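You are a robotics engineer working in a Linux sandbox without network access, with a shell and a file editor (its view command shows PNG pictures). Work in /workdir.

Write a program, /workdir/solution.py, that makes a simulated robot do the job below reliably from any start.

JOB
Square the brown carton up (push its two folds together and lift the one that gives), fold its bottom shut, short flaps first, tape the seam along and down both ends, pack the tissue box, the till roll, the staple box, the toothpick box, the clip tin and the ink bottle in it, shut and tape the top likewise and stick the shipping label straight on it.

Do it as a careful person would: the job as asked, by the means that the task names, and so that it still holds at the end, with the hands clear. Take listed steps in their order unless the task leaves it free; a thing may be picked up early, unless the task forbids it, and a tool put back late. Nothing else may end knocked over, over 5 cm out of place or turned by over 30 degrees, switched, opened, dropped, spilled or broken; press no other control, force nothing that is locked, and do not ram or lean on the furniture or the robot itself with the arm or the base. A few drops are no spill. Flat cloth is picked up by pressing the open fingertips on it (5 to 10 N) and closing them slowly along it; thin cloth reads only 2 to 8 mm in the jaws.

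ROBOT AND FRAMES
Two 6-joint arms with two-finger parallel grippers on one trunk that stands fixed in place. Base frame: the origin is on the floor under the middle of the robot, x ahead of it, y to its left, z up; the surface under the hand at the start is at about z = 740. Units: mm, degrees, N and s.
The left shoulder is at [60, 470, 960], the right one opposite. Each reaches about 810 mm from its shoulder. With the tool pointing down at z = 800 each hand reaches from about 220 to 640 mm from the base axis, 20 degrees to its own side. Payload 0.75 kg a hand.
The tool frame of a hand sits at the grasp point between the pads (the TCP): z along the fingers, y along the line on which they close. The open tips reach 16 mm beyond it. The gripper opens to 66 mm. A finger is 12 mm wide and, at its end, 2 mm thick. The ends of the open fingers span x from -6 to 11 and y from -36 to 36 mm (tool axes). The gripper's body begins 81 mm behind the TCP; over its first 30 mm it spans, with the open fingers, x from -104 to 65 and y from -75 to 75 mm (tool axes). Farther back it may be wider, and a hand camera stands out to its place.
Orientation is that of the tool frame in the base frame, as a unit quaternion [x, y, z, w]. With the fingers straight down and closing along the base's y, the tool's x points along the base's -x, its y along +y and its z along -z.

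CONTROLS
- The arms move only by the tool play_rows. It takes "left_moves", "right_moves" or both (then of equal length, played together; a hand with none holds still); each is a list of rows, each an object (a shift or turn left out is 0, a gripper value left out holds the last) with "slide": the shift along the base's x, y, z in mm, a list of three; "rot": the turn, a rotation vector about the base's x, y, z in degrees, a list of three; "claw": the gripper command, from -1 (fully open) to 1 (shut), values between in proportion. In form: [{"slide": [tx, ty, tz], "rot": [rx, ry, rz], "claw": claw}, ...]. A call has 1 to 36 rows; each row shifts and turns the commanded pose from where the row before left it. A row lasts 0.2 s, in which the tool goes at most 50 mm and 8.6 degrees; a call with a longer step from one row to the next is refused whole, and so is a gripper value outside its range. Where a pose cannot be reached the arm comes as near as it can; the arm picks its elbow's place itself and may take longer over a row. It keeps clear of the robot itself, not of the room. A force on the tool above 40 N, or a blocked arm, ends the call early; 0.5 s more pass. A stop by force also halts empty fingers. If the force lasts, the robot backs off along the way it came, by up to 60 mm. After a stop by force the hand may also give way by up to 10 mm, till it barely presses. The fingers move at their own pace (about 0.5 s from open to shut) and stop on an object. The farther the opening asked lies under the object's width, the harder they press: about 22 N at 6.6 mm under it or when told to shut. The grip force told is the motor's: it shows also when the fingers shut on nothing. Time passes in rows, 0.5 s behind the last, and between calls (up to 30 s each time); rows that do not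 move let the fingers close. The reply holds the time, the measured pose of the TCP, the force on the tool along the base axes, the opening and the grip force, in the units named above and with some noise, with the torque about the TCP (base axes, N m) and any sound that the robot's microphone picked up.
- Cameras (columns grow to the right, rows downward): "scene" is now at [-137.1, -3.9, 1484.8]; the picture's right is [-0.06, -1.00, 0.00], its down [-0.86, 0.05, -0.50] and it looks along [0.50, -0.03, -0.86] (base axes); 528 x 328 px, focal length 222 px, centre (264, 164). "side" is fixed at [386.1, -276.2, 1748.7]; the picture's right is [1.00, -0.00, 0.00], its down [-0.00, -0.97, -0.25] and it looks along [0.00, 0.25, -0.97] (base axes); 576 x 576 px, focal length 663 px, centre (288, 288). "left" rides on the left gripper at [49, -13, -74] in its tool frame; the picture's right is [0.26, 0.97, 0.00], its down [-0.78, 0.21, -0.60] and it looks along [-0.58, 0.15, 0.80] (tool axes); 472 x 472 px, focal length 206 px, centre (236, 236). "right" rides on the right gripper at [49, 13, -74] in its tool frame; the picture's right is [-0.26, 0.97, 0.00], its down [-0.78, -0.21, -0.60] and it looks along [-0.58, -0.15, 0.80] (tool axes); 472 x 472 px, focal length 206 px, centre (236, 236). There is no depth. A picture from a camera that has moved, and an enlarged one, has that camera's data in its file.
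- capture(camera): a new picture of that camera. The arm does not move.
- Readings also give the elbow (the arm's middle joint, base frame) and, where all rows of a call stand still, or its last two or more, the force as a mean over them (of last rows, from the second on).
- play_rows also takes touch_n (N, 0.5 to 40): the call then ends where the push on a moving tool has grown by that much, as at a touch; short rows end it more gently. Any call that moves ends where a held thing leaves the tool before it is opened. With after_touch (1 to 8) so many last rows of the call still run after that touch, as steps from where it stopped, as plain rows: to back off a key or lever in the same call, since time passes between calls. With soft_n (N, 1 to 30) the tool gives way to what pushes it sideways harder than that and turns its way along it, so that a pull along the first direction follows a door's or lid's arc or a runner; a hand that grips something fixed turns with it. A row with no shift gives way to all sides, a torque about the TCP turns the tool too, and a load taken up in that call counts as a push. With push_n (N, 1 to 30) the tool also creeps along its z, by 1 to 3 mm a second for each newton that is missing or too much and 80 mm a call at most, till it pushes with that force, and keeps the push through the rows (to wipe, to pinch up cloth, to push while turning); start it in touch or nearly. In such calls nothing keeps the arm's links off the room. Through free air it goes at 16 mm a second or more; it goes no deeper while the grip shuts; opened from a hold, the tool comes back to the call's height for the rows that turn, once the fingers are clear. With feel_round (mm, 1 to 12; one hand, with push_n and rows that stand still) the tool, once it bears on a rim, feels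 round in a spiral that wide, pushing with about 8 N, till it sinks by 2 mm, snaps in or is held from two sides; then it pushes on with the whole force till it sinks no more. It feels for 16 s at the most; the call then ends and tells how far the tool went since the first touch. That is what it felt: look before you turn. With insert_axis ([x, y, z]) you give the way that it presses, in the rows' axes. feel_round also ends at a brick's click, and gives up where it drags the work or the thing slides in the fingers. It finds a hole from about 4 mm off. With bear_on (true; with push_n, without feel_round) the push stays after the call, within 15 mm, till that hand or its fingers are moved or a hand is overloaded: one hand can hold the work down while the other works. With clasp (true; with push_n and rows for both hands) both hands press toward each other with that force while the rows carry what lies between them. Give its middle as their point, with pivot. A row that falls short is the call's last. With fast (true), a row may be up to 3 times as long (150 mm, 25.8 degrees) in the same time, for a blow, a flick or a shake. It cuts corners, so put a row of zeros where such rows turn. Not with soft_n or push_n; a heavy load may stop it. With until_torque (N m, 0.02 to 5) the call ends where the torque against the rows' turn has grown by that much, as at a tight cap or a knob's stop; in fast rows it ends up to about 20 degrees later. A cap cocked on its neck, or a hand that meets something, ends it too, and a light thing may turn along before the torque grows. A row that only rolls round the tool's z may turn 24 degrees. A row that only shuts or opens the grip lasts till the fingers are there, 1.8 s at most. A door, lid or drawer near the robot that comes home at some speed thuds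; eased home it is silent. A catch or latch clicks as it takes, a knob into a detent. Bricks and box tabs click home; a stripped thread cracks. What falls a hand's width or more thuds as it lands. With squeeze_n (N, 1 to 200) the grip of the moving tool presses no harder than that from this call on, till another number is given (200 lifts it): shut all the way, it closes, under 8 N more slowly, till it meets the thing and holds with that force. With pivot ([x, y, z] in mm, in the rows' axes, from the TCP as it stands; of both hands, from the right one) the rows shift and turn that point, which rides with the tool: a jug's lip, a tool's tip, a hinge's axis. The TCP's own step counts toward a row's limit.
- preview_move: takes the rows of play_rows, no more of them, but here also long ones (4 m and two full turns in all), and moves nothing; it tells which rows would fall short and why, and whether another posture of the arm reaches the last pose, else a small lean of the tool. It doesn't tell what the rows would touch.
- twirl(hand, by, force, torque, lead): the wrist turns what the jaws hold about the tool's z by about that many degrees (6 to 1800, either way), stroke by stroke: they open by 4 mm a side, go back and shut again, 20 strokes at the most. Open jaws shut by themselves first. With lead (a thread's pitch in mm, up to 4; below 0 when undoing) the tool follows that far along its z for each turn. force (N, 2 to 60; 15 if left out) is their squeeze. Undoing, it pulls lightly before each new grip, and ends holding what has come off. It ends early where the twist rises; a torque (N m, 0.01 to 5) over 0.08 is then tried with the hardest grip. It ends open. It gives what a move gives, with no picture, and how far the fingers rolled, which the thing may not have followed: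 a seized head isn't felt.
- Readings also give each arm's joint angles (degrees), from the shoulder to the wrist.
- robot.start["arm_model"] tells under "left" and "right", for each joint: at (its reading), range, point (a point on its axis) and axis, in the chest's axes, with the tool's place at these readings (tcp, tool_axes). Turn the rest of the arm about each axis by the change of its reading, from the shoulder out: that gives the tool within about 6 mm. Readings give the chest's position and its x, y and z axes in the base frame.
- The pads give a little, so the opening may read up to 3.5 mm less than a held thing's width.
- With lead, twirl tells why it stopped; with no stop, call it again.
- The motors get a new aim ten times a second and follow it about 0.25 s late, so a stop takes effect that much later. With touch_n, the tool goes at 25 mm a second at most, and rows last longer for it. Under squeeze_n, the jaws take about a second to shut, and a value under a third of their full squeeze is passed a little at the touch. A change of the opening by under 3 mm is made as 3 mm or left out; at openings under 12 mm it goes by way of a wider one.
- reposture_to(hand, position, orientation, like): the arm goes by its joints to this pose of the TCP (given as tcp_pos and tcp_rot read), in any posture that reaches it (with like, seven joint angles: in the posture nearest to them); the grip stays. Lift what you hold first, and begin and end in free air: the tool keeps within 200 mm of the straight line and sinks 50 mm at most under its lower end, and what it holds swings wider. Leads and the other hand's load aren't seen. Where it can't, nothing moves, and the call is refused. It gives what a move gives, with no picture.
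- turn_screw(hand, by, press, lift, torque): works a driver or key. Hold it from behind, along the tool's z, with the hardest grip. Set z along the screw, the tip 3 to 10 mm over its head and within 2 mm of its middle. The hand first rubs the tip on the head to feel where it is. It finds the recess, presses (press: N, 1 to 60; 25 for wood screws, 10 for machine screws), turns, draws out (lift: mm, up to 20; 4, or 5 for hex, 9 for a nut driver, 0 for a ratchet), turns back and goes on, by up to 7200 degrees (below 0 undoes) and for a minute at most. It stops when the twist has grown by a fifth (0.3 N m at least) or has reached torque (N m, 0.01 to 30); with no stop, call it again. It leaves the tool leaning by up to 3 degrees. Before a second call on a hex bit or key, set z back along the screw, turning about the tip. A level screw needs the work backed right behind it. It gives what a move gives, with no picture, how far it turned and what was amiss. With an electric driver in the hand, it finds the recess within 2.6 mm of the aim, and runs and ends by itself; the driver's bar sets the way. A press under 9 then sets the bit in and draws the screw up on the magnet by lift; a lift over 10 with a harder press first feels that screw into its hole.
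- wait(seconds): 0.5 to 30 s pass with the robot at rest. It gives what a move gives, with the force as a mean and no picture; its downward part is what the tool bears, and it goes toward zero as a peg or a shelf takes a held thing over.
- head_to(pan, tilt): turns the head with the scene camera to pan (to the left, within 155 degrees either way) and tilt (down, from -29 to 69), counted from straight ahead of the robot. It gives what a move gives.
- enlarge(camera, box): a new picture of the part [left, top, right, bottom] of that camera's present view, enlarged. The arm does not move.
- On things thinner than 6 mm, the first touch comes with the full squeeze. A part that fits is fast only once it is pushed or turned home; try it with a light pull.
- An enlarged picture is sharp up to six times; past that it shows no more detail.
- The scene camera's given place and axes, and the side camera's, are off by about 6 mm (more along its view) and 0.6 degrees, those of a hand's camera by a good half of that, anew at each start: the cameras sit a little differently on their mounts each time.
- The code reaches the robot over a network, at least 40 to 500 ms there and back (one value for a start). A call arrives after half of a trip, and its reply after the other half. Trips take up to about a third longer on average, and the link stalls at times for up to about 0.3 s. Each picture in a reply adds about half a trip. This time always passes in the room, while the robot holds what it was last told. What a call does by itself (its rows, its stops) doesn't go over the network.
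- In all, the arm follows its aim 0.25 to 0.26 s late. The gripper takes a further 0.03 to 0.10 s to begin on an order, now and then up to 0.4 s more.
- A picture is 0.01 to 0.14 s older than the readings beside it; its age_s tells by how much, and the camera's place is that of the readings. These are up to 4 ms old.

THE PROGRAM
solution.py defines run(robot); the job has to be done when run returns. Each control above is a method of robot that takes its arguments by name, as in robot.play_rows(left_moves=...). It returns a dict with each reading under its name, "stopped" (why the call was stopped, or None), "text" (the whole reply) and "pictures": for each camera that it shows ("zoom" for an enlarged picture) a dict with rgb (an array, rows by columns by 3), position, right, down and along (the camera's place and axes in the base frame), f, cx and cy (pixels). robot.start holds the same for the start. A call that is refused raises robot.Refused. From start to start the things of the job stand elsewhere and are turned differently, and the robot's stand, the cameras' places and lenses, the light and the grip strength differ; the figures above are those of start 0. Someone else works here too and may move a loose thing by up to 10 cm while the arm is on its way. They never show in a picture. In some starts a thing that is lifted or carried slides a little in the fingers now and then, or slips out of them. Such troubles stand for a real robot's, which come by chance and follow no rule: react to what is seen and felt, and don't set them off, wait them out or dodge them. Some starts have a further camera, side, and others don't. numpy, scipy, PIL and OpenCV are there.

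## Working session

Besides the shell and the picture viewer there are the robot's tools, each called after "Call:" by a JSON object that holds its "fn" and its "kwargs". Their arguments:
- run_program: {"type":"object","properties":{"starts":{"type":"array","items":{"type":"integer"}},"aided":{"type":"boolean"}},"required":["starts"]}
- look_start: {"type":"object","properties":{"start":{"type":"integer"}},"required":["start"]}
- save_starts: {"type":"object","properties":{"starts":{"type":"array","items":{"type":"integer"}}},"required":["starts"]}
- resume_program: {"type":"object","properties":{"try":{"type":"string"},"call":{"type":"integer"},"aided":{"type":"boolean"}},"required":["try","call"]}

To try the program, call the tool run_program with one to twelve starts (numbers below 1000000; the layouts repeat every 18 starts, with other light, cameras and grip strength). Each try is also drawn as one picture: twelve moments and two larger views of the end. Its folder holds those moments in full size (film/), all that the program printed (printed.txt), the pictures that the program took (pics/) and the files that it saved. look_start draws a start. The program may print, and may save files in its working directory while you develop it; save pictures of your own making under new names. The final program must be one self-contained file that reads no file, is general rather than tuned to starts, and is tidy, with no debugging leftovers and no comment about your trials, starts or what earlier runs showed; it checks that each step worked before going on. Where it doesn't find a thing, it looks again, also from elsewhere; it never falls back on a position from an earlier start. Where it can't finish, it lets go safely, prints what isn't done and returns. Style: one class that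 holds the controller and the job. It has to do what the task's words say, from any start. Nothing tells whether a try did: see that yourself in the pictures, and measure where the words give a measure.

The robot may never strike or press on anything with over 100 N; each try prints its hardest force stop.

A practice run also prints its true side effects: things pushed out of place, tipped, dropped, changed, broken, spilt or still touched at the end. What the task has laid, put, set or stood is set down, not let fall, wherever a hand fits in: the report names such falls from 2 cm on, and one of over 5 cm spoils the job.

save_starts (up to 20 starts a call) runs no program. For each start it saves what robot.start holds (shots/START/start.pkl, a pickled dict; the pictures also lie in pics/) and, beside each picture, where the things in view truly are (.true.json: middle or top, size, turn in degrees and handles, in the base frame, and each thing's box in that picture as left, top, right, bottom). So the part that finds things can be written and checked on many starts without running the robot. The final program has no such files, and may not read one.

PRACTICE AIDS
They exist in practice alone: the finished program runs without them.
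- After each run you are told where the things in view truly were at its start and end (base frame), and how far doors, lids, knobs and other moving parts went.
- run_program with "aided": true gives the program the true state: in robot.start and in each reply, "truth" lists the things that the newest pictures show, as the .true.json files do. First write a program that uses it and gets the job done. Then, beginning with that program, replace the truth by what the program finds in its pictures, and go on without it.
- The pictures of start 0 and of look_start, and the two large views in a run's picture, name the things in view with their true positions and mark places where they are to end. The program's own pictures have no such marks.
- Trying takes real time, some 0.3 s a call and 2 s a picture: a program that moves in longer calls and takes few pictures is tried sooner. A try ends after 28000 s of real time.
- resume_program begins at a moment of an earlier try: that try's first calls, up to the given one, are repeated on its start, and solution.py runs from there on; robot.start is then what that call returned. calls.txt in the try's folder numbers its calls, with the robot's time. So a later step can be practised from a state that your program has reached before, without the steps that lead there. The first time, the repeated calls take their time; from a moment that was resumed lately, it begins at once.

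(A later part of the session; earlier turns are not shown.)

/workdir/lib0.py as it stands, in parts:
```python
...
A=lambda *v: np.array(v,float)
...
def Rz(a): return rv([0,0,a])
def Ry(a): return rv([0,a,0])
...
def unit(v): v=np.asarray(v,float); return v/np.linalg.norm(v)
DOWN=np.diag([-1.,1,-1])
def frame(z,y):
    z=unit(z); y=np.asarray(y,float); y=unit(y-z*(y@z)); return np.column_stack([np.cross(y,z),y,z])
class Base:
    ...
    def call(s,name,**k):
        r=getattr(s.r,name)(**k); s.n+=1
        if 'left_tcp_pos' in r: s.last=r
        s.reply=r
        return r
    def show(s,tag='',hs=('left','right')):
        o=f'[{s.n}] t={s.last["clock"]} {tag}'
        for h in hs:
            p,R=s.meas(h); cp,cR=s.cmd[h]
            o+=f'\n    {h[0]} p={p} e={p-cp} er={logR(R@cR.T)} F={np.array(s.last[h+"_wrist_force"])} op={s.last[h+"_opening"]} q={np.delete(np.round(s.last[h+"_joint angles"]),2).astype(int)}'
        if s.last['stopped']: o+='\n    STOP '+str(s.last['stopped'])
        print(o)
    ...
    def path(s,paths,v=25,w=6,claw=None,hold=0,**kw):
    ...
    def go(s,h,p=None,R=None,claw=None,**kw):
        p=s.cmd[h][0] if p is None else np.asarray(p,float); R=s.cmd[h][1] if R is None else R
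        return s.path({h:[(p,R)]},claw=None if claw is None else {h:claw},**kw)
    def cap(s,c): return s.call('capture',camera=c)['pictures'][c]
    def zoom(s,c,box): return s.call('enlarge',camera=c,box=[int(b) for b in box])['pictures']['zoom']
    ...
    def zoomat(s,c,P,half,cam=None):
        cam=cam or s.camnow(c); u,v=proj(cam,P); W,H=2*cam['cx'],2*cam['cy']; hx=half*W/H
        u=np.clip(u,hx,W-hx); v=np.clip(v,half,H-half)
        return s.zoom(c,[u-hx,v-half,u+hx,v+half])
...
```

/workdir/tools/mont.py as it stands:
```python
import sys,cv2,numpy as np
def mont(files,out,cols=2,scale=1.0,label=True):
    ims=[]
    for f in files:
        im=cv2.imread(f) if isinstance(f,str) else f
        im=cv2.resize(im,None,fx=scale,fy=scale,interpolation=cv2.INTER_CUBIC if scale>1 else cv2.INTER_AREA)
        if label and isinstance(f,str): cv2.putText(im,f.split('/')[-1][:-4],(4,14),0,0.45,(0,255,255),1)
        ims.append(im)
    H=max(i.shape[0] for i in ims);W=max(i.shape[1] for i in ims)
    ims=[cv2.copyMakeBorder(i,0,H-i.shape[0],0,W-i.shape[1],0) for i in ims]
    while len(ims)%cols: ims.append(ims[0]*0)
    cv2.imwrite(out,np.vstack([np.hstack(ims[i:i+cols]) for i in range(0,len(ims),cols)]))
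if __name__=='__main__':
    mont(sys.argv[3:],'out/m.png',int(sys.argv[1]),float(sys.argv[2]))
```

View /workdir/out/m2.png

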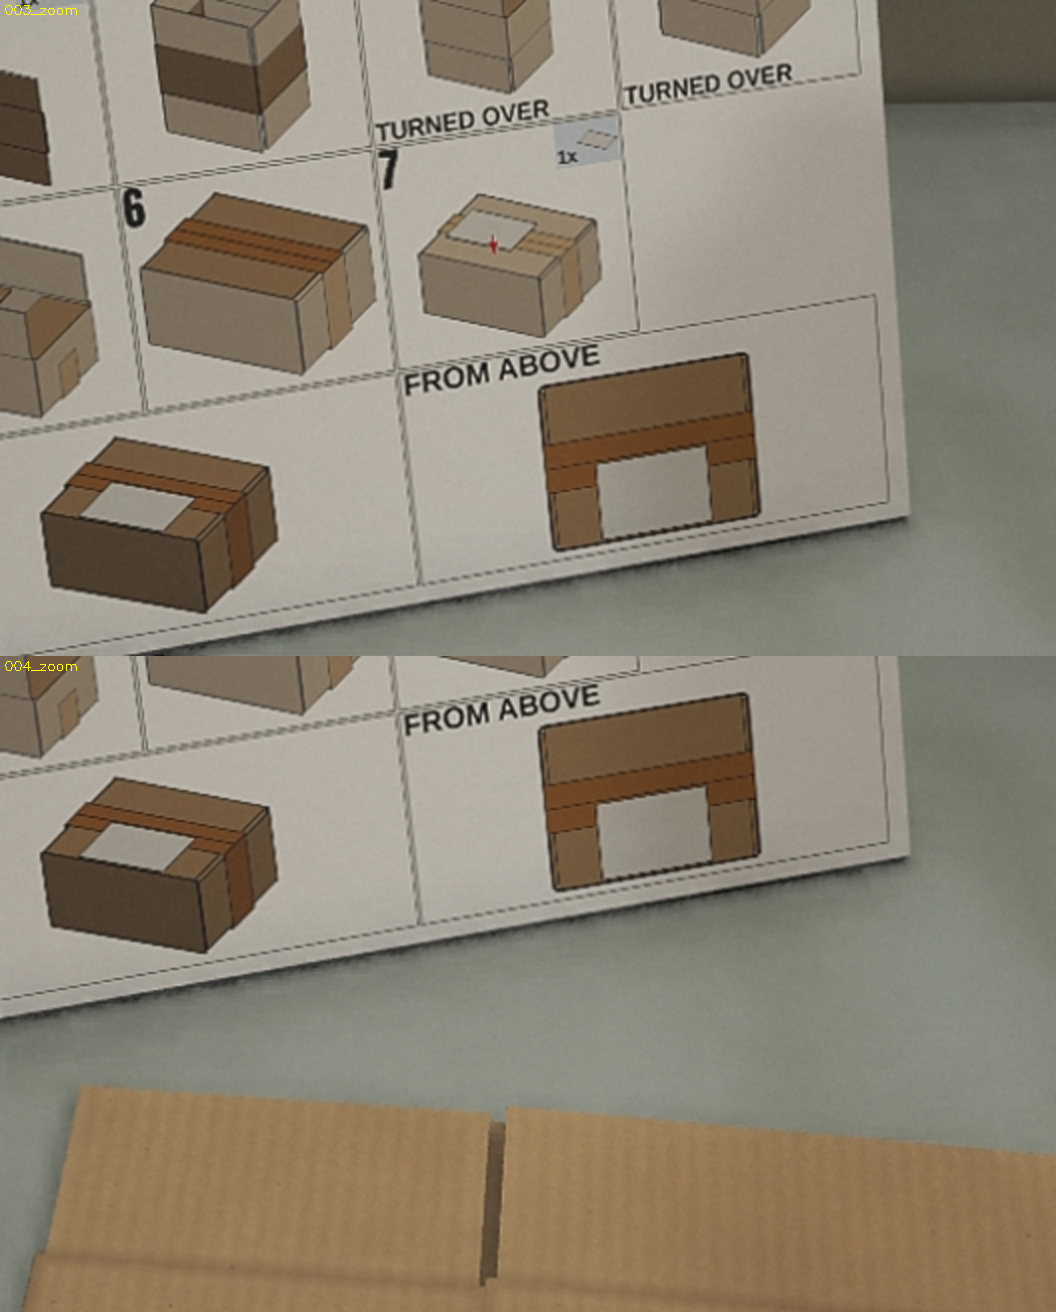

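View /workdir/out/m.png

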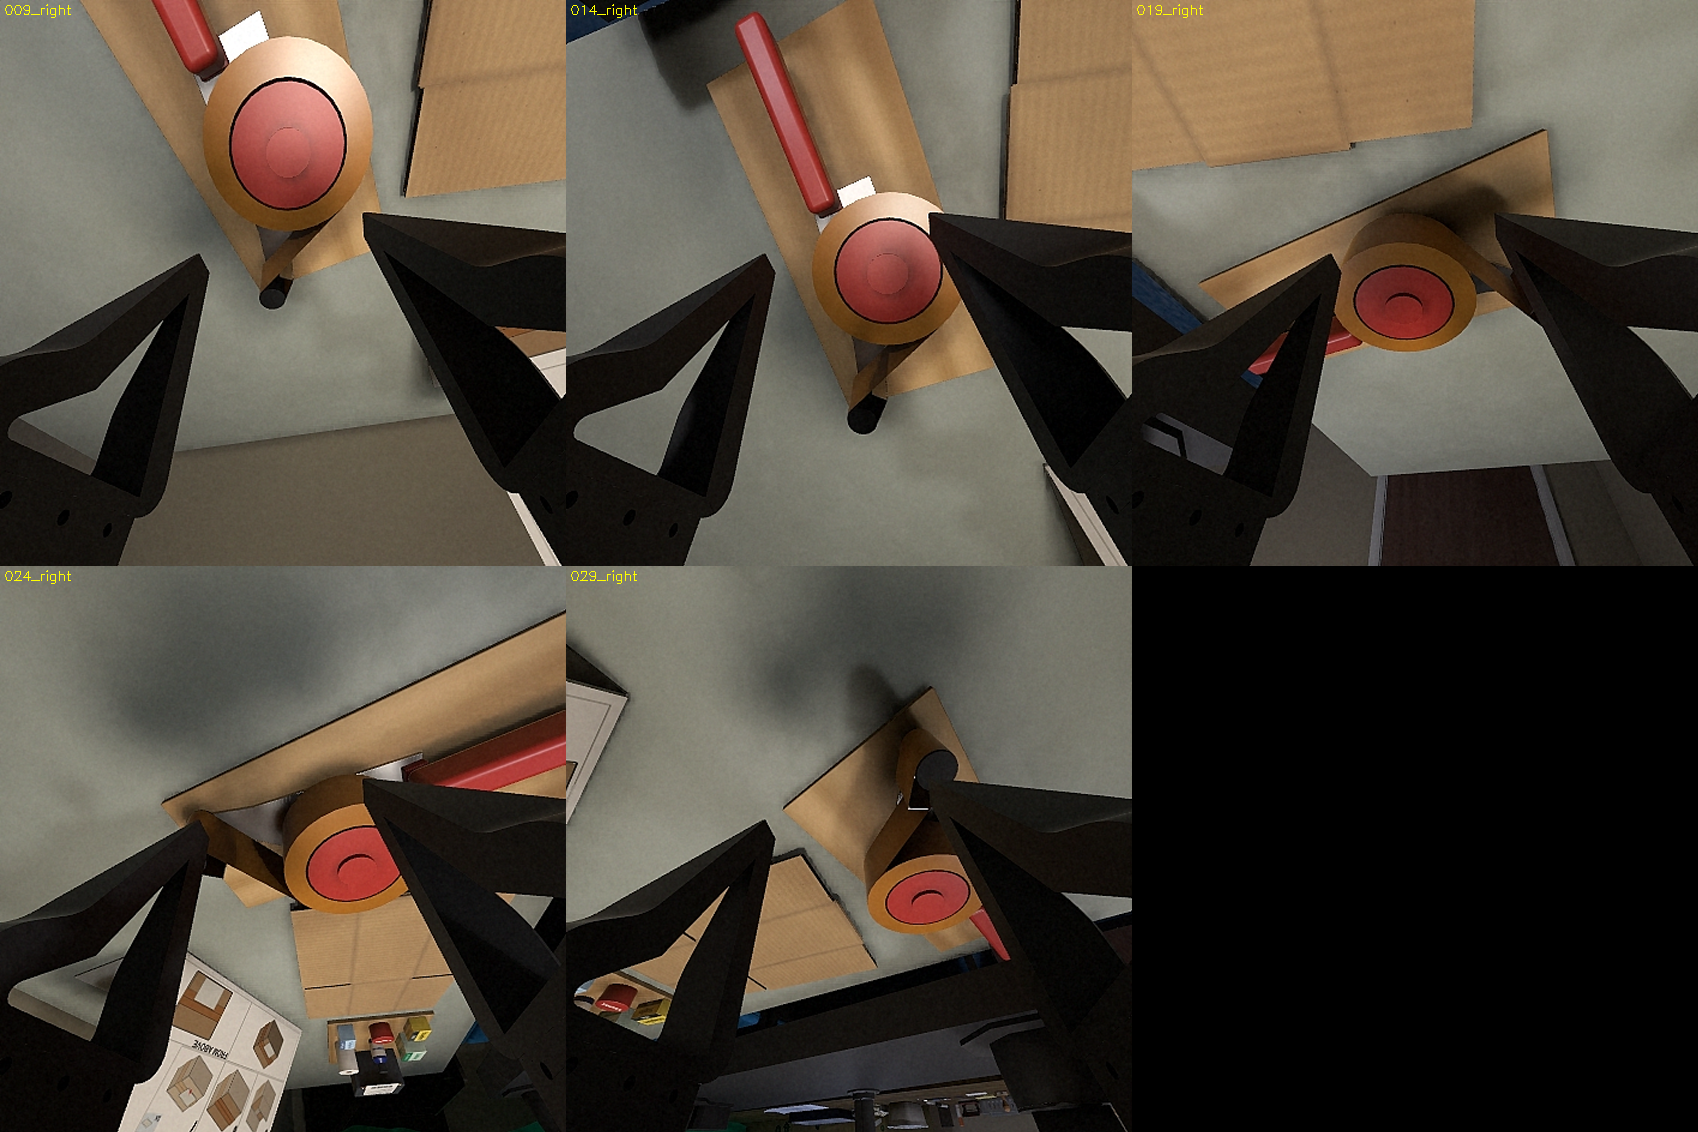

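```bash
cd /workdir; cat >> lib0.py <<'E'
import builtins
_log=open('log.txt','w')
def print(*a,**k):
    builtins.print(*a,file=_log,flush=True,**k)
E
cat > e.py <<'E'
def lookat(h,C,P,ydir):
    g=1 if h=='right' else -1
    al=unit([-.58,-.15*g,.8]); rt=unit([-.26*g,.97,0])
    Ft=frame(al,rt); Fw=frame(A(*P)-A(*C),ydir)
    R=Fw@Ft.T
    return A(*C)-R@A(49,13*g,-74),R
def run(robot):
    b=Base(robot)
    b.path({'left':[(A(320,450,1050),DOWN)],'right':[(A(330,-450,1050),DOWN)]},v=40); b.show()
    b.call('head_to',pan=-5,tilt=42)
    b.zoom('scene',[240,105,350,173])
    N=A(510,-462,777)
    for p,R in [(A(520,-462,860),Ry(0)@DOWN),(A(540,-462,850),Ry(20)@DOWN),(A(520,-400,830),Rz(-90)@Ry(-10)@DOWN),(A(510,-530,830),Rz(90)@Ry(-10)@DOWN),(A(580,-455,830),Rz(165)@DOWN),(A(500,-520,800),Rz(50)@Ry(-20)@DOWN)]:
        b.go('right',b.cmd['right'][0]*A(1,1,0)+A(0,0,900))
        b.go('right',A(p[0],p[1],900),R,w=8); b.go('right',p,R); b.show('',['right'])
        b.zoomat('right',N,75)
    b.go('right',b.cmd['right'][0]*A(1,1,0)+A(0,0,900))
    b.go('right',A(400,-470,1000),Ry(30)@DOWN,w=8)
    b.zoomat('right',A(380,-465,777),130)
    b.go('right',A(300,-470,1100),DOWN,w=8)
    b.zoom('side',[150,456,420,576])
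    b.zoom('scene',[325,175,425,245])
E
cat lib0.py e.py > solution.py
```

```text
(no output)
```

Call:
{"fn": "run_program", "kwargs": {"starts": [0]}}

```text
start 0: the program ran to its end; ended at 52 s after 33 calls; force stops 0; side effects: none; picture: runs/005_start0/film.png
truly, at the start (base frame, mm): brown carton middle [420.0, -77.0, 742.0], turned -102.0 degrees; tissue box middle [375.0, 215.0, 768.0], turned 78.0 degrees; brown carton inside top [376.0, -68.0, 823.0], turned -102.0 degrees; till roll middle [528.0, 184.0, 776.0], turned -12.0 degrees; staple box middle [355.0, 120.0, 761.0], turned 78.0 degrees; toothpick box middle [508.0, 88.0, 763.0], turned 78.0 degrees; clip tin middle [432.0, 104.0, 762.0], turned -12.0 degrees; ink bottle middle [451.0, 199.0, 779.0], turned -12.0 degrees; shipping label middle [474.0, 312.0, 823.0], turned -12.0 degrees; goods board middle [458.0, 233.0, 744.0], turned -12.0 degrees; label feeder middle [479.0, 337.0, 785.0], turned -12.0 degrees; brown carton left bottom flap middle [340.0, -34.0, 748.0], turned to 0.0 degrees (shut 90.0, open 0.0); brown carton front bottom flap middle [331.0, -58.0, 742.0], turned to 0.0 degrees (shut 90.0, open 0.0); brown carton back bottom flap middle [297.0, -214.0, 751.0], turned to 0.0 degrees (shut 90.0, open 0.0); brown carton left wall middle [425.0, -52.0, 748.0], turned to 2.0 degrees (shut 90.0, open 0.0); brown carton back wall middle [386.0, -233.0, 751.0], turned to 178.0 degrees (shut 90.0, open 0.0)
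truly, at the end (base frame, mm): brown carton middle [420.0, -77.0, 742.0], turned -102.0 degrees; tissue box middle [375.0, 215.0, 768.0], turned 78.0 degrees; brown carton inside top [376.0, -68.0, 823.0], turned -102.0 degrees; till roll middle [528.0, 184.0, 776.0], turned -12.0 degrees; staple box middle [355.0, 120.0, 761.0], turned 78.0 degrees; toothpick box middle [508.0, 88.0, 763.0], turned 78.0 degrees; clip tin middle [432.0, 104.0, 762.0], turned -12.0 degrees; ink bottle middle [451.0, 199.0, 779.0], turned -12.0 degrees; shipping label middle [474.0, 312.0, 823.0], turned -12.0 degrees; label feeder middle [479.0, 337.0, 785.0], turned -12.0 degrees; red tape gun middle [381.0, -464.0, 777.0], turned 5.0 degrees; tape gun board middle [383.0, -467.0, 744.0], turned -85.0 degrees; goods board middle [458.0, 233.0, 744.0], turned -12.0 degrees; brown carton right wall middle [381.0, -258.0, 745.0], turned to 2.0 degrees (shut 90.0, open 0.0); brown carton right bottom flap middle [296.0, -239.0, 745.0], turned to -0.0 degrees (shut 90.0, open 0.0); brown carton back wall middle [386.0, -233.0, 751.0], turned to 178.0 degrees (shut 90.0, open 0.0)
truly, parts that move: brown carton left bottom flap turns from 90 (shut) to 0 (open) degrees: 0 at the start, 0 to 0 on the way, 0 at the end; brown carton front bottom flap turns from 90 (shut) to 0 (open) degrees: 0 at the start, 0 to 0 on the way, 0 at the end; brown carton back bottom flap turns from 90 (shut) to 0 (open) degrees: 0 at the start, 0 to 0 on the way, 0 at the end; brown carton left wall turns from 90 (shut) to 0 (open) degrees: 2 at the start, 2 to 2 on the way, 2 at the end; brown carton back wall turns from 90 (shut) to 0 (open) degrees: 178 at the start, 178 to 178 on the way, 178 at the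 end; brown carton back top flap turns from 90 (shut) to 0 (open) degrees: 0 at the start, 0 to 0 on the way, 0 at the end; brown carton front top flap turns from 90 (shut) to 0 (open) degrees: 0 at the start, 0 to 0 on the way, 0 at the end; brown carton right top flap turns from 90 (shut) to 0 (open) degrees: -0 at the start, -0 to -0 on the way, -0 at the end
```

```bash
cd /workdir; P=runs/005_start0/pics; python3 tools/mont.py 4 1.0 $(ls $P/*zoom.png | head -8); cat runs/005_start0/log.txt | cut -c1-150 | tail -12
```

```text
[6] t=10.2 
    r p=[ 518.8 -460.7  867. ] e=[-1.2  1.3  7. ] er=[ 0.9 -0.2  0. ] F=[0.7 1.  3.6] op=65.9 q=[ 1 27 89  1 63  0]
[10] t=14.7 
    r p=[ 538.6 -461.   854.5] e=[-1.4  1.   4.5] er=[ 0.9  0.  -0. ] F=[ 0.4 -0.5  1.8] op=65.9 q=[ 1 46 59  1 94  0]
[14] t=21.0 
    r p=[ 518.8 -401.   835.3] e=[-1.2 -1.   5.3] er=[-0.7 -0.3  0.4] F=[1.7 0.1 2.8] op=65.9 q=[ 13  32  88 -12  62 108]
[18] t=29.9 
    r p=[ 508.7 -529.3  834.9] e=[-1.3  0.7  4.9] er=[0.6 1.7 0.5] F=[0.3 0.8 2.5] op=65.9 q=[ -12   31   89   11   64 -108]
[22] t=36.0 
    r p=[ 579.3 -457.4  833.5] e=[-0.7 -2.4  3.5] er=[-0.8  1.7 -0.3] F=[ 0.8 -0.7  2.1] op=65.9 q=[   2   42   69   -1   71 -163]
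[26] t=43.3 
    r p=[ 498.7 -520.2  806.1] e=[-1.3 -0.2  6.1] er=[1.3 0.9 0.4] F=[1.3 0.5 3.2] op=65.9 q=[-15  28 105  28  43 -86]
```

View /workdir/out/m.png

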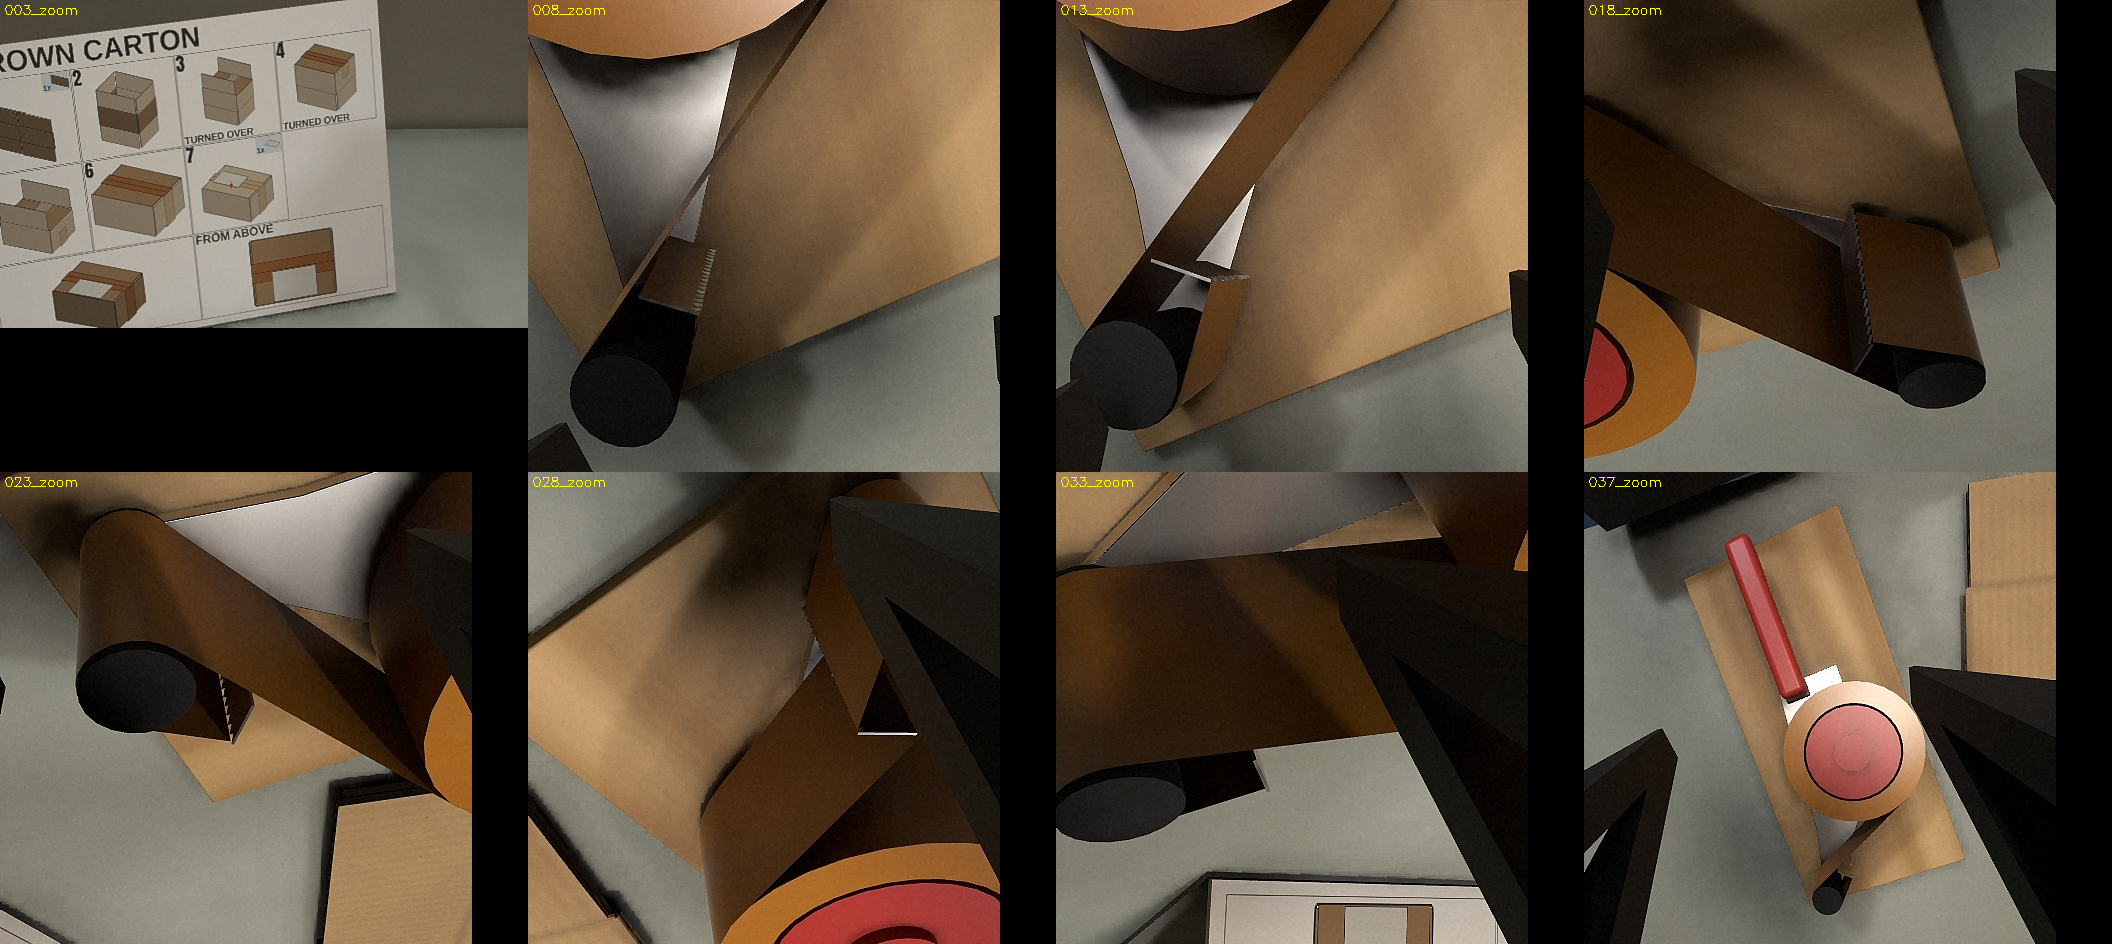

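```bash
cd /workdir; cat > tools/u.py <<'E'
import numpy as np,cv2,json,glob,sys,pickle,os
np.set_printoptions(precision=1,suppress=True,linewidth=200)
from scipy.spatial.transform import Rotation as Rot
A=lambda *v: np.array(v,float)
def rv(v): return Rot.from_rotvec(np.radians(np.asarray(v,float))).as_matrix()
def Rz(a): return rv([0,0,a])
def Ry(a): return rv([0,a,0])
def Rx(a): return rv([a,0,0])
def load(f):
    f=f.rsplit('.',1)[0] if f.endswith(('.png','.json')) else f
    c={k:(np.array(v,float) if isinstance(v,list) else v) for k,v in json.load(open(f+'.json')).items()}
    c['rgb']=cv2.imread(f+'.png')[:,:,::-1].copy(); return c
def proj(c,P):
    d=np.asarray(P,float)-c['position']; z=d@np.asarray(c['along'])
    return np.stack([c['cx']+c['f']*(d@np.asarray(c['right']))/z,c['cy']+c['f']*(d@np.asarray(c['down']))/z],-1)
def ray(c,uv):
    uv=np.asarray(uv,float)
    return np.asarray(c['along'])+((uv[...,:1]-c['cx'])*np.asarray(c['right'])+(uv[...,1:]-c['cy'])*np.asarray(c['down']))/c['f']
def onz(c,uv,z):
    d=ray(c,uv); return np.asarray(c['position'])+d*((z-c['position'][2])/d[...,2:])
def rect(c,O,ex,ey,xr,yr,k=3,grid=10):
    xs=np.arange(xr[0],xr[1],1/k); ys=np.arange(yr[1],yr[0],-1/k)
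    X,Y=np.meshgrid(xs,ys); P=O+X[...,None]*ex+Y[...,None]*ey
    uv=proj(c,P).astype(np.float32)-0.5
    im=cv2.remap(c['rgb'],uv[...,0],uv[...,1],cv2.INTER_CUBIC)[:,:,::-1].copy()
    if grid:
        for x in range(int(np.ceil(xr[0]/grid))*grid,int(xr[1]),grid):
            for y in range(int(np.ceil(yr[0]/grid))*grid,int(yr[1]),grid):
                cv2.circle(im,(int((x-xr[0])*k),int((yr[1]-y)*k)),1,(255,255,0) if (x%50 or y%50) else (0,0,255),-1)
            if x%50==0: cv2.putText(im,str(x),(int((x-xr[0])*k)-8,12),0,.4,(0,255,255),1)
        for y in range(int(np.ceil(yr[0]/50))*50,int(yr[1]),50): cv2.putText(im,str(y),(0,int((yr[1]-y)*k)+4),0,.4,(0,255,255),1)
    return im
E
python3 - <<'E'
import sys; sys.path.insert(0,'tools')
from u import *
R=Rz(5); fs=sorted(glob.glob('runs/005_start0/pics/*zoom.png')); print(fs)
ims=[rect(load(fs[7]),A(381,-464,806),R[:,0],R[:,1],(-180,180),(-80,80),4),rect(load(fs[9]),A(381,-464,806),R[:,0],R[:,1],(-180,180),(-80,80),4)]
cv2.imwrite('out/m.png',np.vstack(ims))
R=Rz(-12)
cv2.imwrite('out/m2.png',rect(load('runs/003_start0/pics/006_zoom'),A(420,-77,750),R[:,1]*-1,R[:,0],(-130,290),(-190,110),3))
E
```

```text
['runs/005_start0/pics/003_zoom.png', 'runs/005_start0/pics/008_zoom.png', 'runs/005_start0/pics/013_zoom.png', 'runs/005_start0/pics/018_zoom.png', 'runs/005_start0/pics/023_zoom.png', 'runs/005_start0/pics/028_zoom.png', 'runs/005_start0/pics/033_zoom.png', 'runs/005_start0/pics/037_zoom.png', 'runs/005_start0/pics/039_zoom.png', 'runs/005_start0/pics/040_zoom.png']
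```

View /workdir/out/m.png

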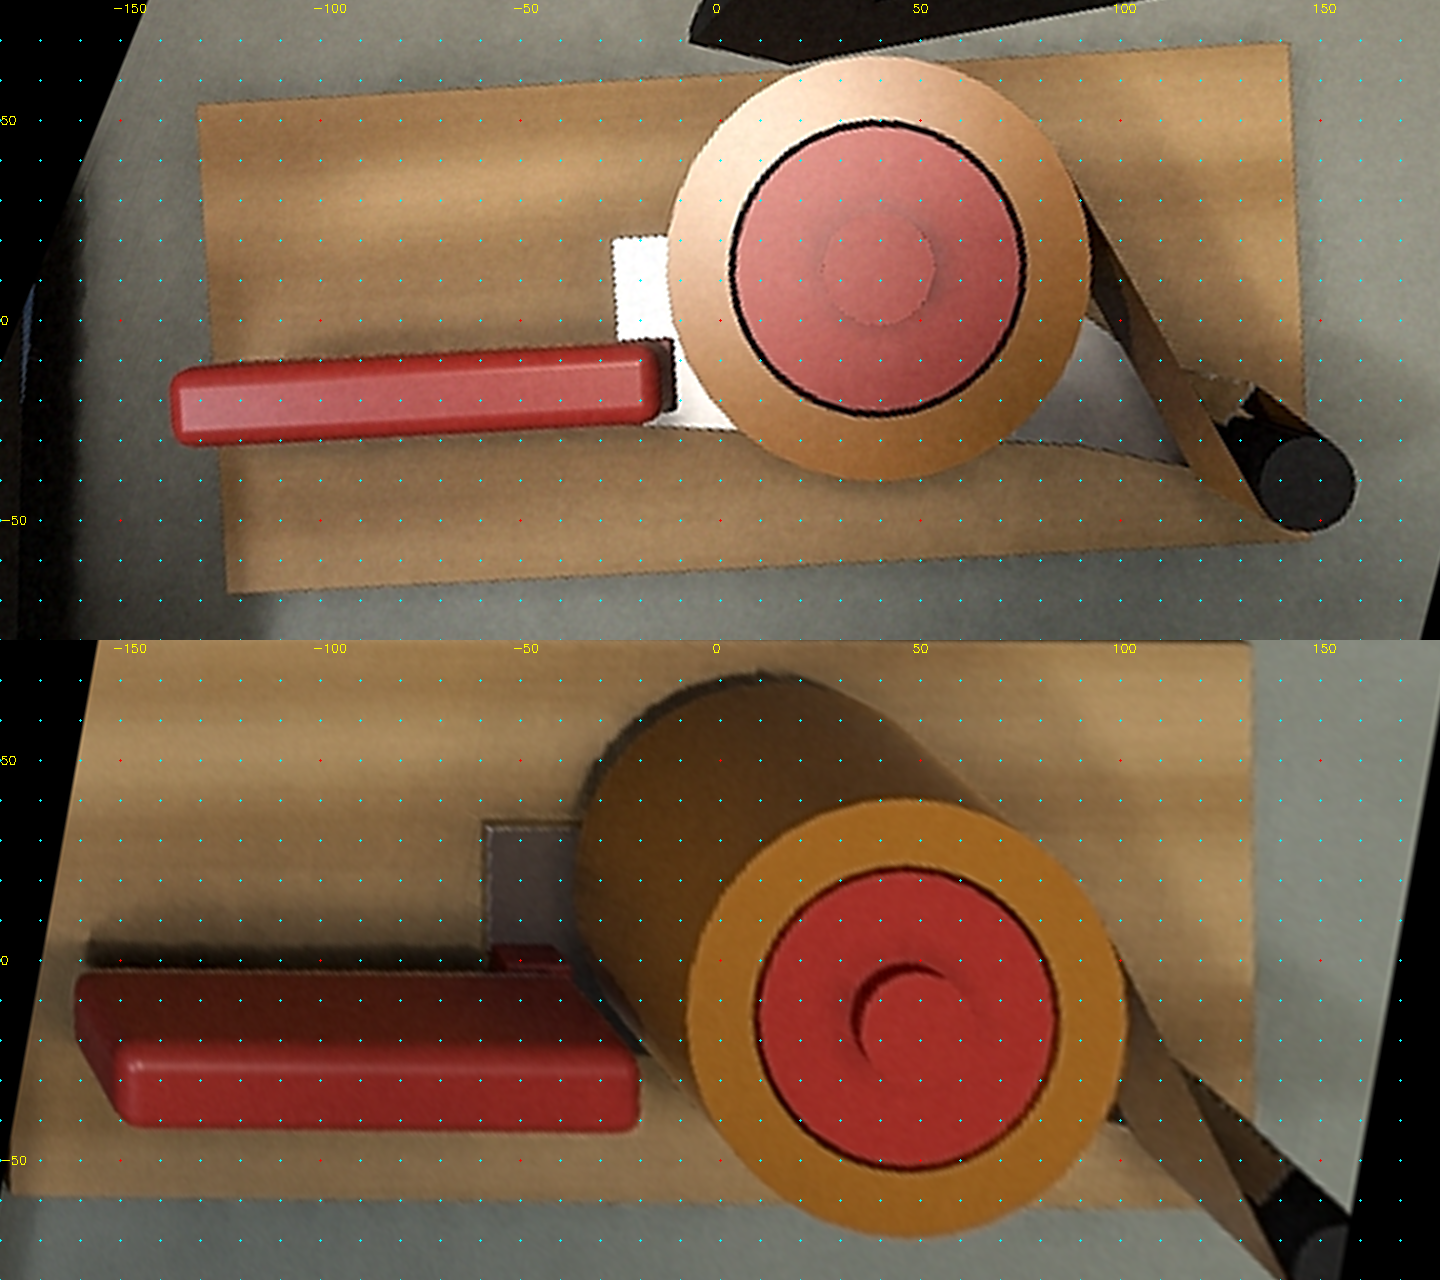

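View /workdir/out/m2.png

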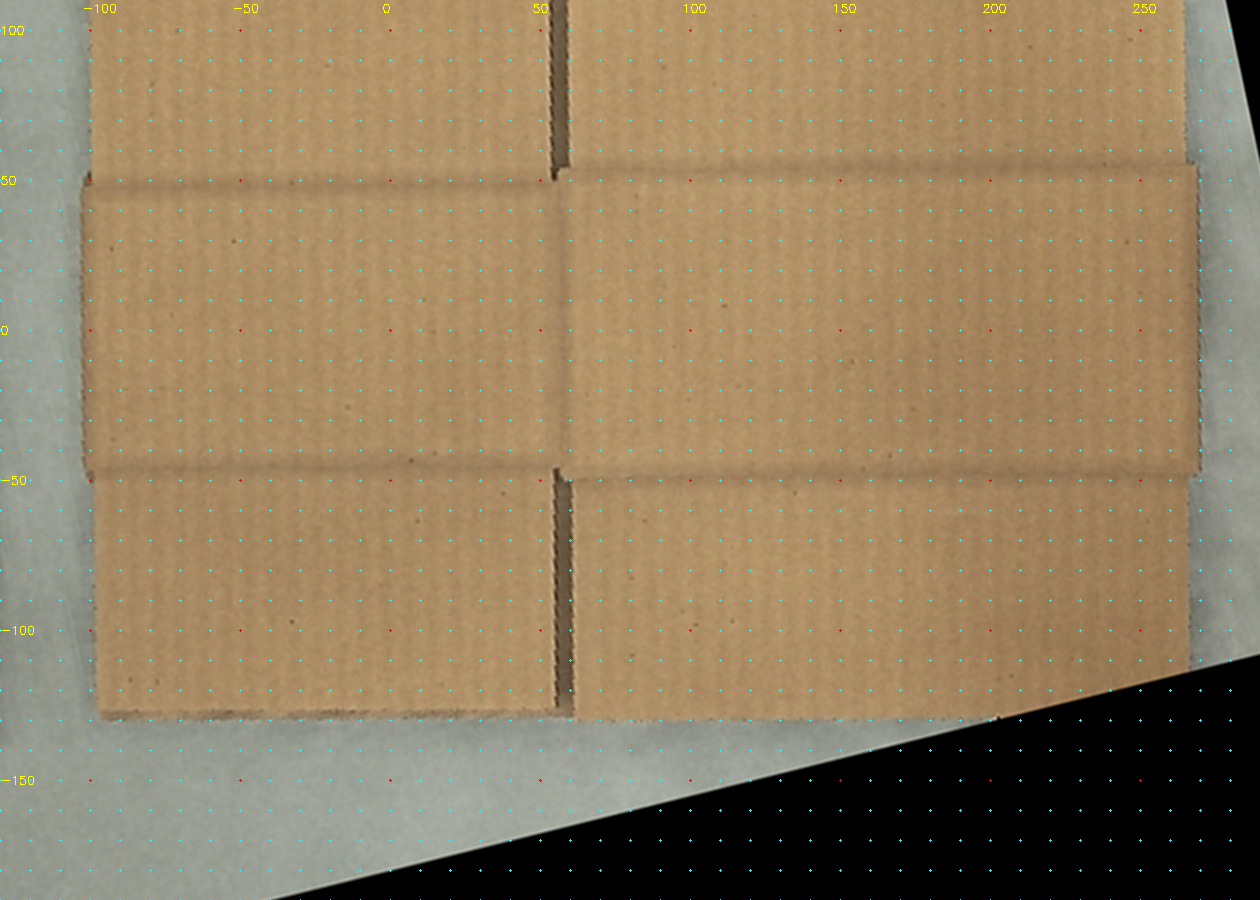

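```bash
cd /workdir
cat >> lib0.py <<'E'
def thing(b,name):
    for t in b.reply.get('truth',[]):
        if t['name']==name: return t
def cstate(b):
    T={t['name']:t for t in b.reply.get('truth',[])}
    o=''
    if 'brown carton' in T: t=T['brown carton']; o+=f"c={t['centre']} yaw={t['yaw']} tilt={t['tilt']} "
    for n,t in sorted(T.items()):
        if 'now' in t: o+=''.join(w[0] if w not in('back','bottom') else w[:2] for w in n.split()[2:])+f"={t['now']:.0f} "
    print('      ',o)
E
cat > e.py <<'E'
def run(robot):
    b=Base(robot); b.reply=robot.start
    t=thing(b,'brown carton'); O=A(*t['centre'][:2],740); C=Rz(t['yaw']); u,v=C[:,0],C[:,1]; Z=A(0,0,1)
    W=lambda a,c,z: O+C@A(a,c,z)
    RL=frame(-Z,-v); RR=frame(-Z,v); print(RL[:,0],u)
    b.call('head_to',pan=-5,tilt=50)
    b.path({'left':[(W(-125,0,200),RL)],'right':[(W(285,0,200),RR)]},v=40,w=8); b.show()
    b.path({'left':[(W(-125,0,40),RL)],'right':[(W(285,0,40),RR)]}); b.show()
    b.cap('scene'); b.cap('left'); b.cap('right'); b.cap('side'); cstate(b)
    for h in ('left','right'):
        for i in range(7):
            b.go(h,b.cmd[h][0]-5*Z); b.show('down',[h])
    b.zoom('scene',[170,110,370,234])
E
cat lib0.py e.py > solution.py
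```

```text
(no output)
```

Call:
{"fn": "run_program", "kwargs": {"starts": [0], "aided": true}}

```text
start 0: the program ran to its end; ended at 24 s after 22 calls; force stops 0; side effects: none; picture: runs/006_start0/film.png
truly, at the start (base frame, mm): brown carton middle [420.0, -77.0, 742.0], turned -102.0 degrees; tissue box middle [375.0, 215.0, 768.0], turned 78.0 degrees; brown carton inside top [376.0, -68.0, 823.0], turned -102.0 degrees; till roll middle [528.0, 184.0, 776.0], turned -12.0 degrees; staple box middle [355.0, 120.0, 761.0], turned 78.0 degrees; toothpick box middle [508.0, 88.0, 763.0], turned 78.0 degrees; clip tin middle [432.0, 104.0, 762.0], turned -12.0 degrees; ink bottle middle [451.0, 199.0, 779.0], turned -12.0 degrees; shipping label middle [474.0, 312.0, 823.0], turned -12.0 degrees; goods board middle [458.0, 233.0, 744.0], turned -12.0 degrees; label feeder middle [479.0, 337.0, 785.0], turned -12.0 degrees; brown carton left bottom flap middle [340.0, -34.0, 748.0], turned to 0.0 degrees (shut 90.0, open 0.0); brown carton front bottom flap middle [331.0, -58.0, 742.0], turned to 0.0 degrees (shut 90.0, open 0.0); brown carton back bottom flap middle [297.0, -214.0, 751.0], turned to 0.0 degrees (shut 90.0, open 0.0); brown carton left wall middle [425.0, -52.0, 748.0], turned to 2.0 degrees (shut 90.0, open 0.0); brown carton back wall middle [386.0, -233.0, 751.0], turned to 178.0 degrees (shut 90.0, open 0.0)
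truly, at the end (base frame, mm): brown carton middle [420.0, -77.0, 742.0], turned -102.0 degrees; tissue box middle [375.0, 215.0, 768.0], turned 78.0 degrees; brown carton inside top [376.0, -68.0, 823.0], turned -102.0 degrees; till roll middle [528.0, 184.0, 776.0], turned -12.0 degrees; staple box middle [355.0, 120.0, 761.0], turned 78.0 degrees; toothpick box middle [508.0, 88.0, 763.0], turned 78.0 degrees; clip tin middle [432.0, 104.0, 762.0], turned -12.0 degrees; ink bottle middle [451.0, 199.0, 779.0], turned -12.0 degrees; shipping label middle [474.0, 312.0, 823.0], turned -12.0 degrees; brown carton left wall middle [425.0, -52.0, 748.0], turned to 2.0 degrees (shut 90.0, open 0.0); tape gun board middle [383.0, -467.0, 744.0], turned -85.0 degrees; red tape gun middle [381.0, -464.0, 777.0], turned 5.0 degrees; brown carton back wall middle [386.0, -233.0, 751.0], turned to 178.0 degrees (shut 90.0, open 0.0); brown carton left bottom flap middle [340.0, -34.0, 748.0], turned to 0.0 degrees (shut 90.0, open 0.0); brown carton left top flap middle [511.0, -71.0, 748.0], turned to 0.0 degrees (shut 90.0, open 0.0); brown carton back bottom flap middle [297.0, -214.0, 751.0], turned to 0.0 degrees (shut 90.0, open 0.0)
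truly, parts that move: brown carton left bottom flap turns from 90 (shut) to 0 (open) degrees: 0 at the start, 0 to 0 on the way, 0 at the end; brown carton front bottom flap turns from 90 (shut) to 0 (open) degrees: 0 at the start, 0 to 0 on the way, 0 at the end; brown carton back bottom flap turns from 90 (shut) to 0 (open) degrees: 0 at the start, 0 to 0 on the way, 0 at the end; brown carton left wall turns from 90 (shut) to 0 (open) degrees: 2 at the start, 2 to 2 on the way, 2 at the end; brown carton back wall turns from 90 (shut) to 0 (open) degrees: 178 at the start, 178 to 178 on the way, 178 at the end; brown carton left top flap turns from 90 (shut) to 0 (open) degrees: 0 at the start, 0 to 0 on the way, 0 at the end
```

```bash
cd /workdir; R=runs/006_start0; grep -v '^\[' $R/log.txt | cut -c1-130; python3 tools/mont.py 2 1.4 $(ls $R/pics/*.png | tail -4| grep -v side) $R/film/11*
```

```text
    l p=[447.3  49.1 936.8] e=[ 1.3  3.8 -3.2] er=[2.  0.1 0.1] F=[-8.6 10.  -1.9] op=65.9 q=[ 48  57  21  -1 104 126]
    r p=[ 359.1 -355.6  946.5] e=[-1.6  0.2  6.5] er=[-1.1 -0.5  0.9] F=[0.8 1.1 3.4] op=65.9 q=[ 22  -3 116  -1  67 123]
    l p=[446.1  49.  782. ] e=[0.1 3.7 2. ] er=[ 1.3 -0.3  0.1] F=[ 1.3 -1.8  2.5] op=65.9 q=[ 48  58  48  -1  74 126]
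    r p=[ 359.  -355.6  787.8] e=[-1.7  0.2  7.8] er=[-1.  -0.4  0.9] F=[0.3 1.4 2.7] op=65.9 q=[ 22  17 127  -2  36 124]
       c=[420.0, -77.0, 742.0] yaw=-102.0 tilt=0 babof=0 baw=178 lbof=0 ltf=0 lw=2 
    l p=[445.9  49.5 775.4] e=[-0.1  4.2  0.4] er=[ 1.3 -0.4  0.2] F=[ 1.8 -1.3  2.8] op=65.9 q=[ 48  59  49  -1  73 126]
    l p=[446.2  50.  769.7] e=[ 0.2  4.7 -0.3] er=[ 1.5 -0.4  0.2] F=[ 1.3 -1.3  1.3] op=65.9 q=[ 48  59  49  -1  73 126]
    l p=[445.4  50.5 765.8] e=[-0.6  5.2  0.8] er=[ 1.6 -0.3  0.2] F=[-3.3  4.4  3.4] op=65.9 q=[ 48  60  49  -1  72 126]
    l p=[445.6  50.3 760.2] e=[-0.4  5.   0.2] er=[ 1.5 -0.4  0.2] F=[-4.7  6.1  2.5] op=65.9 q=[ 48  60  49  -1  72 126]
    l p=[445.6  50.7 758.1] e=[-0.4  5.4  3.1] er=[ 1.7 -0.4  0.2] F=[-2.4  3.1  5.4] op=65.6 q=[ 48  60  49  -2  72 126]
    l p=[445.9  50.6 757.9] e=[-0.1  5.3  7.9] er=[ 1.6 -0.6  0.2] F=[-9.9 12.5 12. ] op=65.0 q=[ 48  60  49  -2  71 126]
    l p=[446.4  50.5 757.6] e=[ 0.4  5.2 12.6] er=[ 1.6 -0.7  0.3] F=[-10.1  10.9  16.6] op=64.0 q=[ 48  60  49  -2  71 127]
    r p=[ 358.5 -355.7  782.3] e=[-2.2  0.1  7.3] er=[-1.  -0.4  0.8] F=[ 1.5 -0.1  3. ] op=65.9 q=[ 22  18 127  -2  35 124]
    r p=[ 358.8 -356.   777.9] e=[-1.9 -0.2  7.9] er=[-1.  -0.4  0.8] F=[1.3 0.8 2.8] op=65.9 q=[ 22  18 128  -2  34 124]
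    r p=[ 358.6 -356.3  772.4] e=[-2.1 -0.5  7.4] er=[-1.1 -0.3  0.7] F=[-0.1 -0.9  3.2] op=65.9 q=[ 22  19 128  -2  33 124]
    r p=[ 359.1 -356.1  767.5] e=[-1.6 -0.3  7.5] er=[-1.  -0.4  0.7] F=[0.9 0.8 3.5] op=65.9 q=[ 22  20 128  -2  32 124]
    r p=[ 359.  -356.7  762.1] e=[-1.7 -0.9  7.1] er=[-1.1 -0.6  0.3] F=[0.2 0.9 3.9] op=65.9 q=[ 22  21 128  -2  31 125]
    r p=[ 358.8 -356.8  757.5] e=[-1.9 -1.   7.5] er=[-1.1 -0.6  0.3] F=[ 1.  -0.2  3.9] op=65.9 q=[ 22  22 128  -2  30 125]
    r p=[ 359.1 -356.9  755.8] e=[-1.6 -1.1 10.8] er=[-1.2 -0.7  0.3] F=[ 1.4 -0.5 18.8] op=65.9 q=[ 22  22 128  -3  30 125]
```

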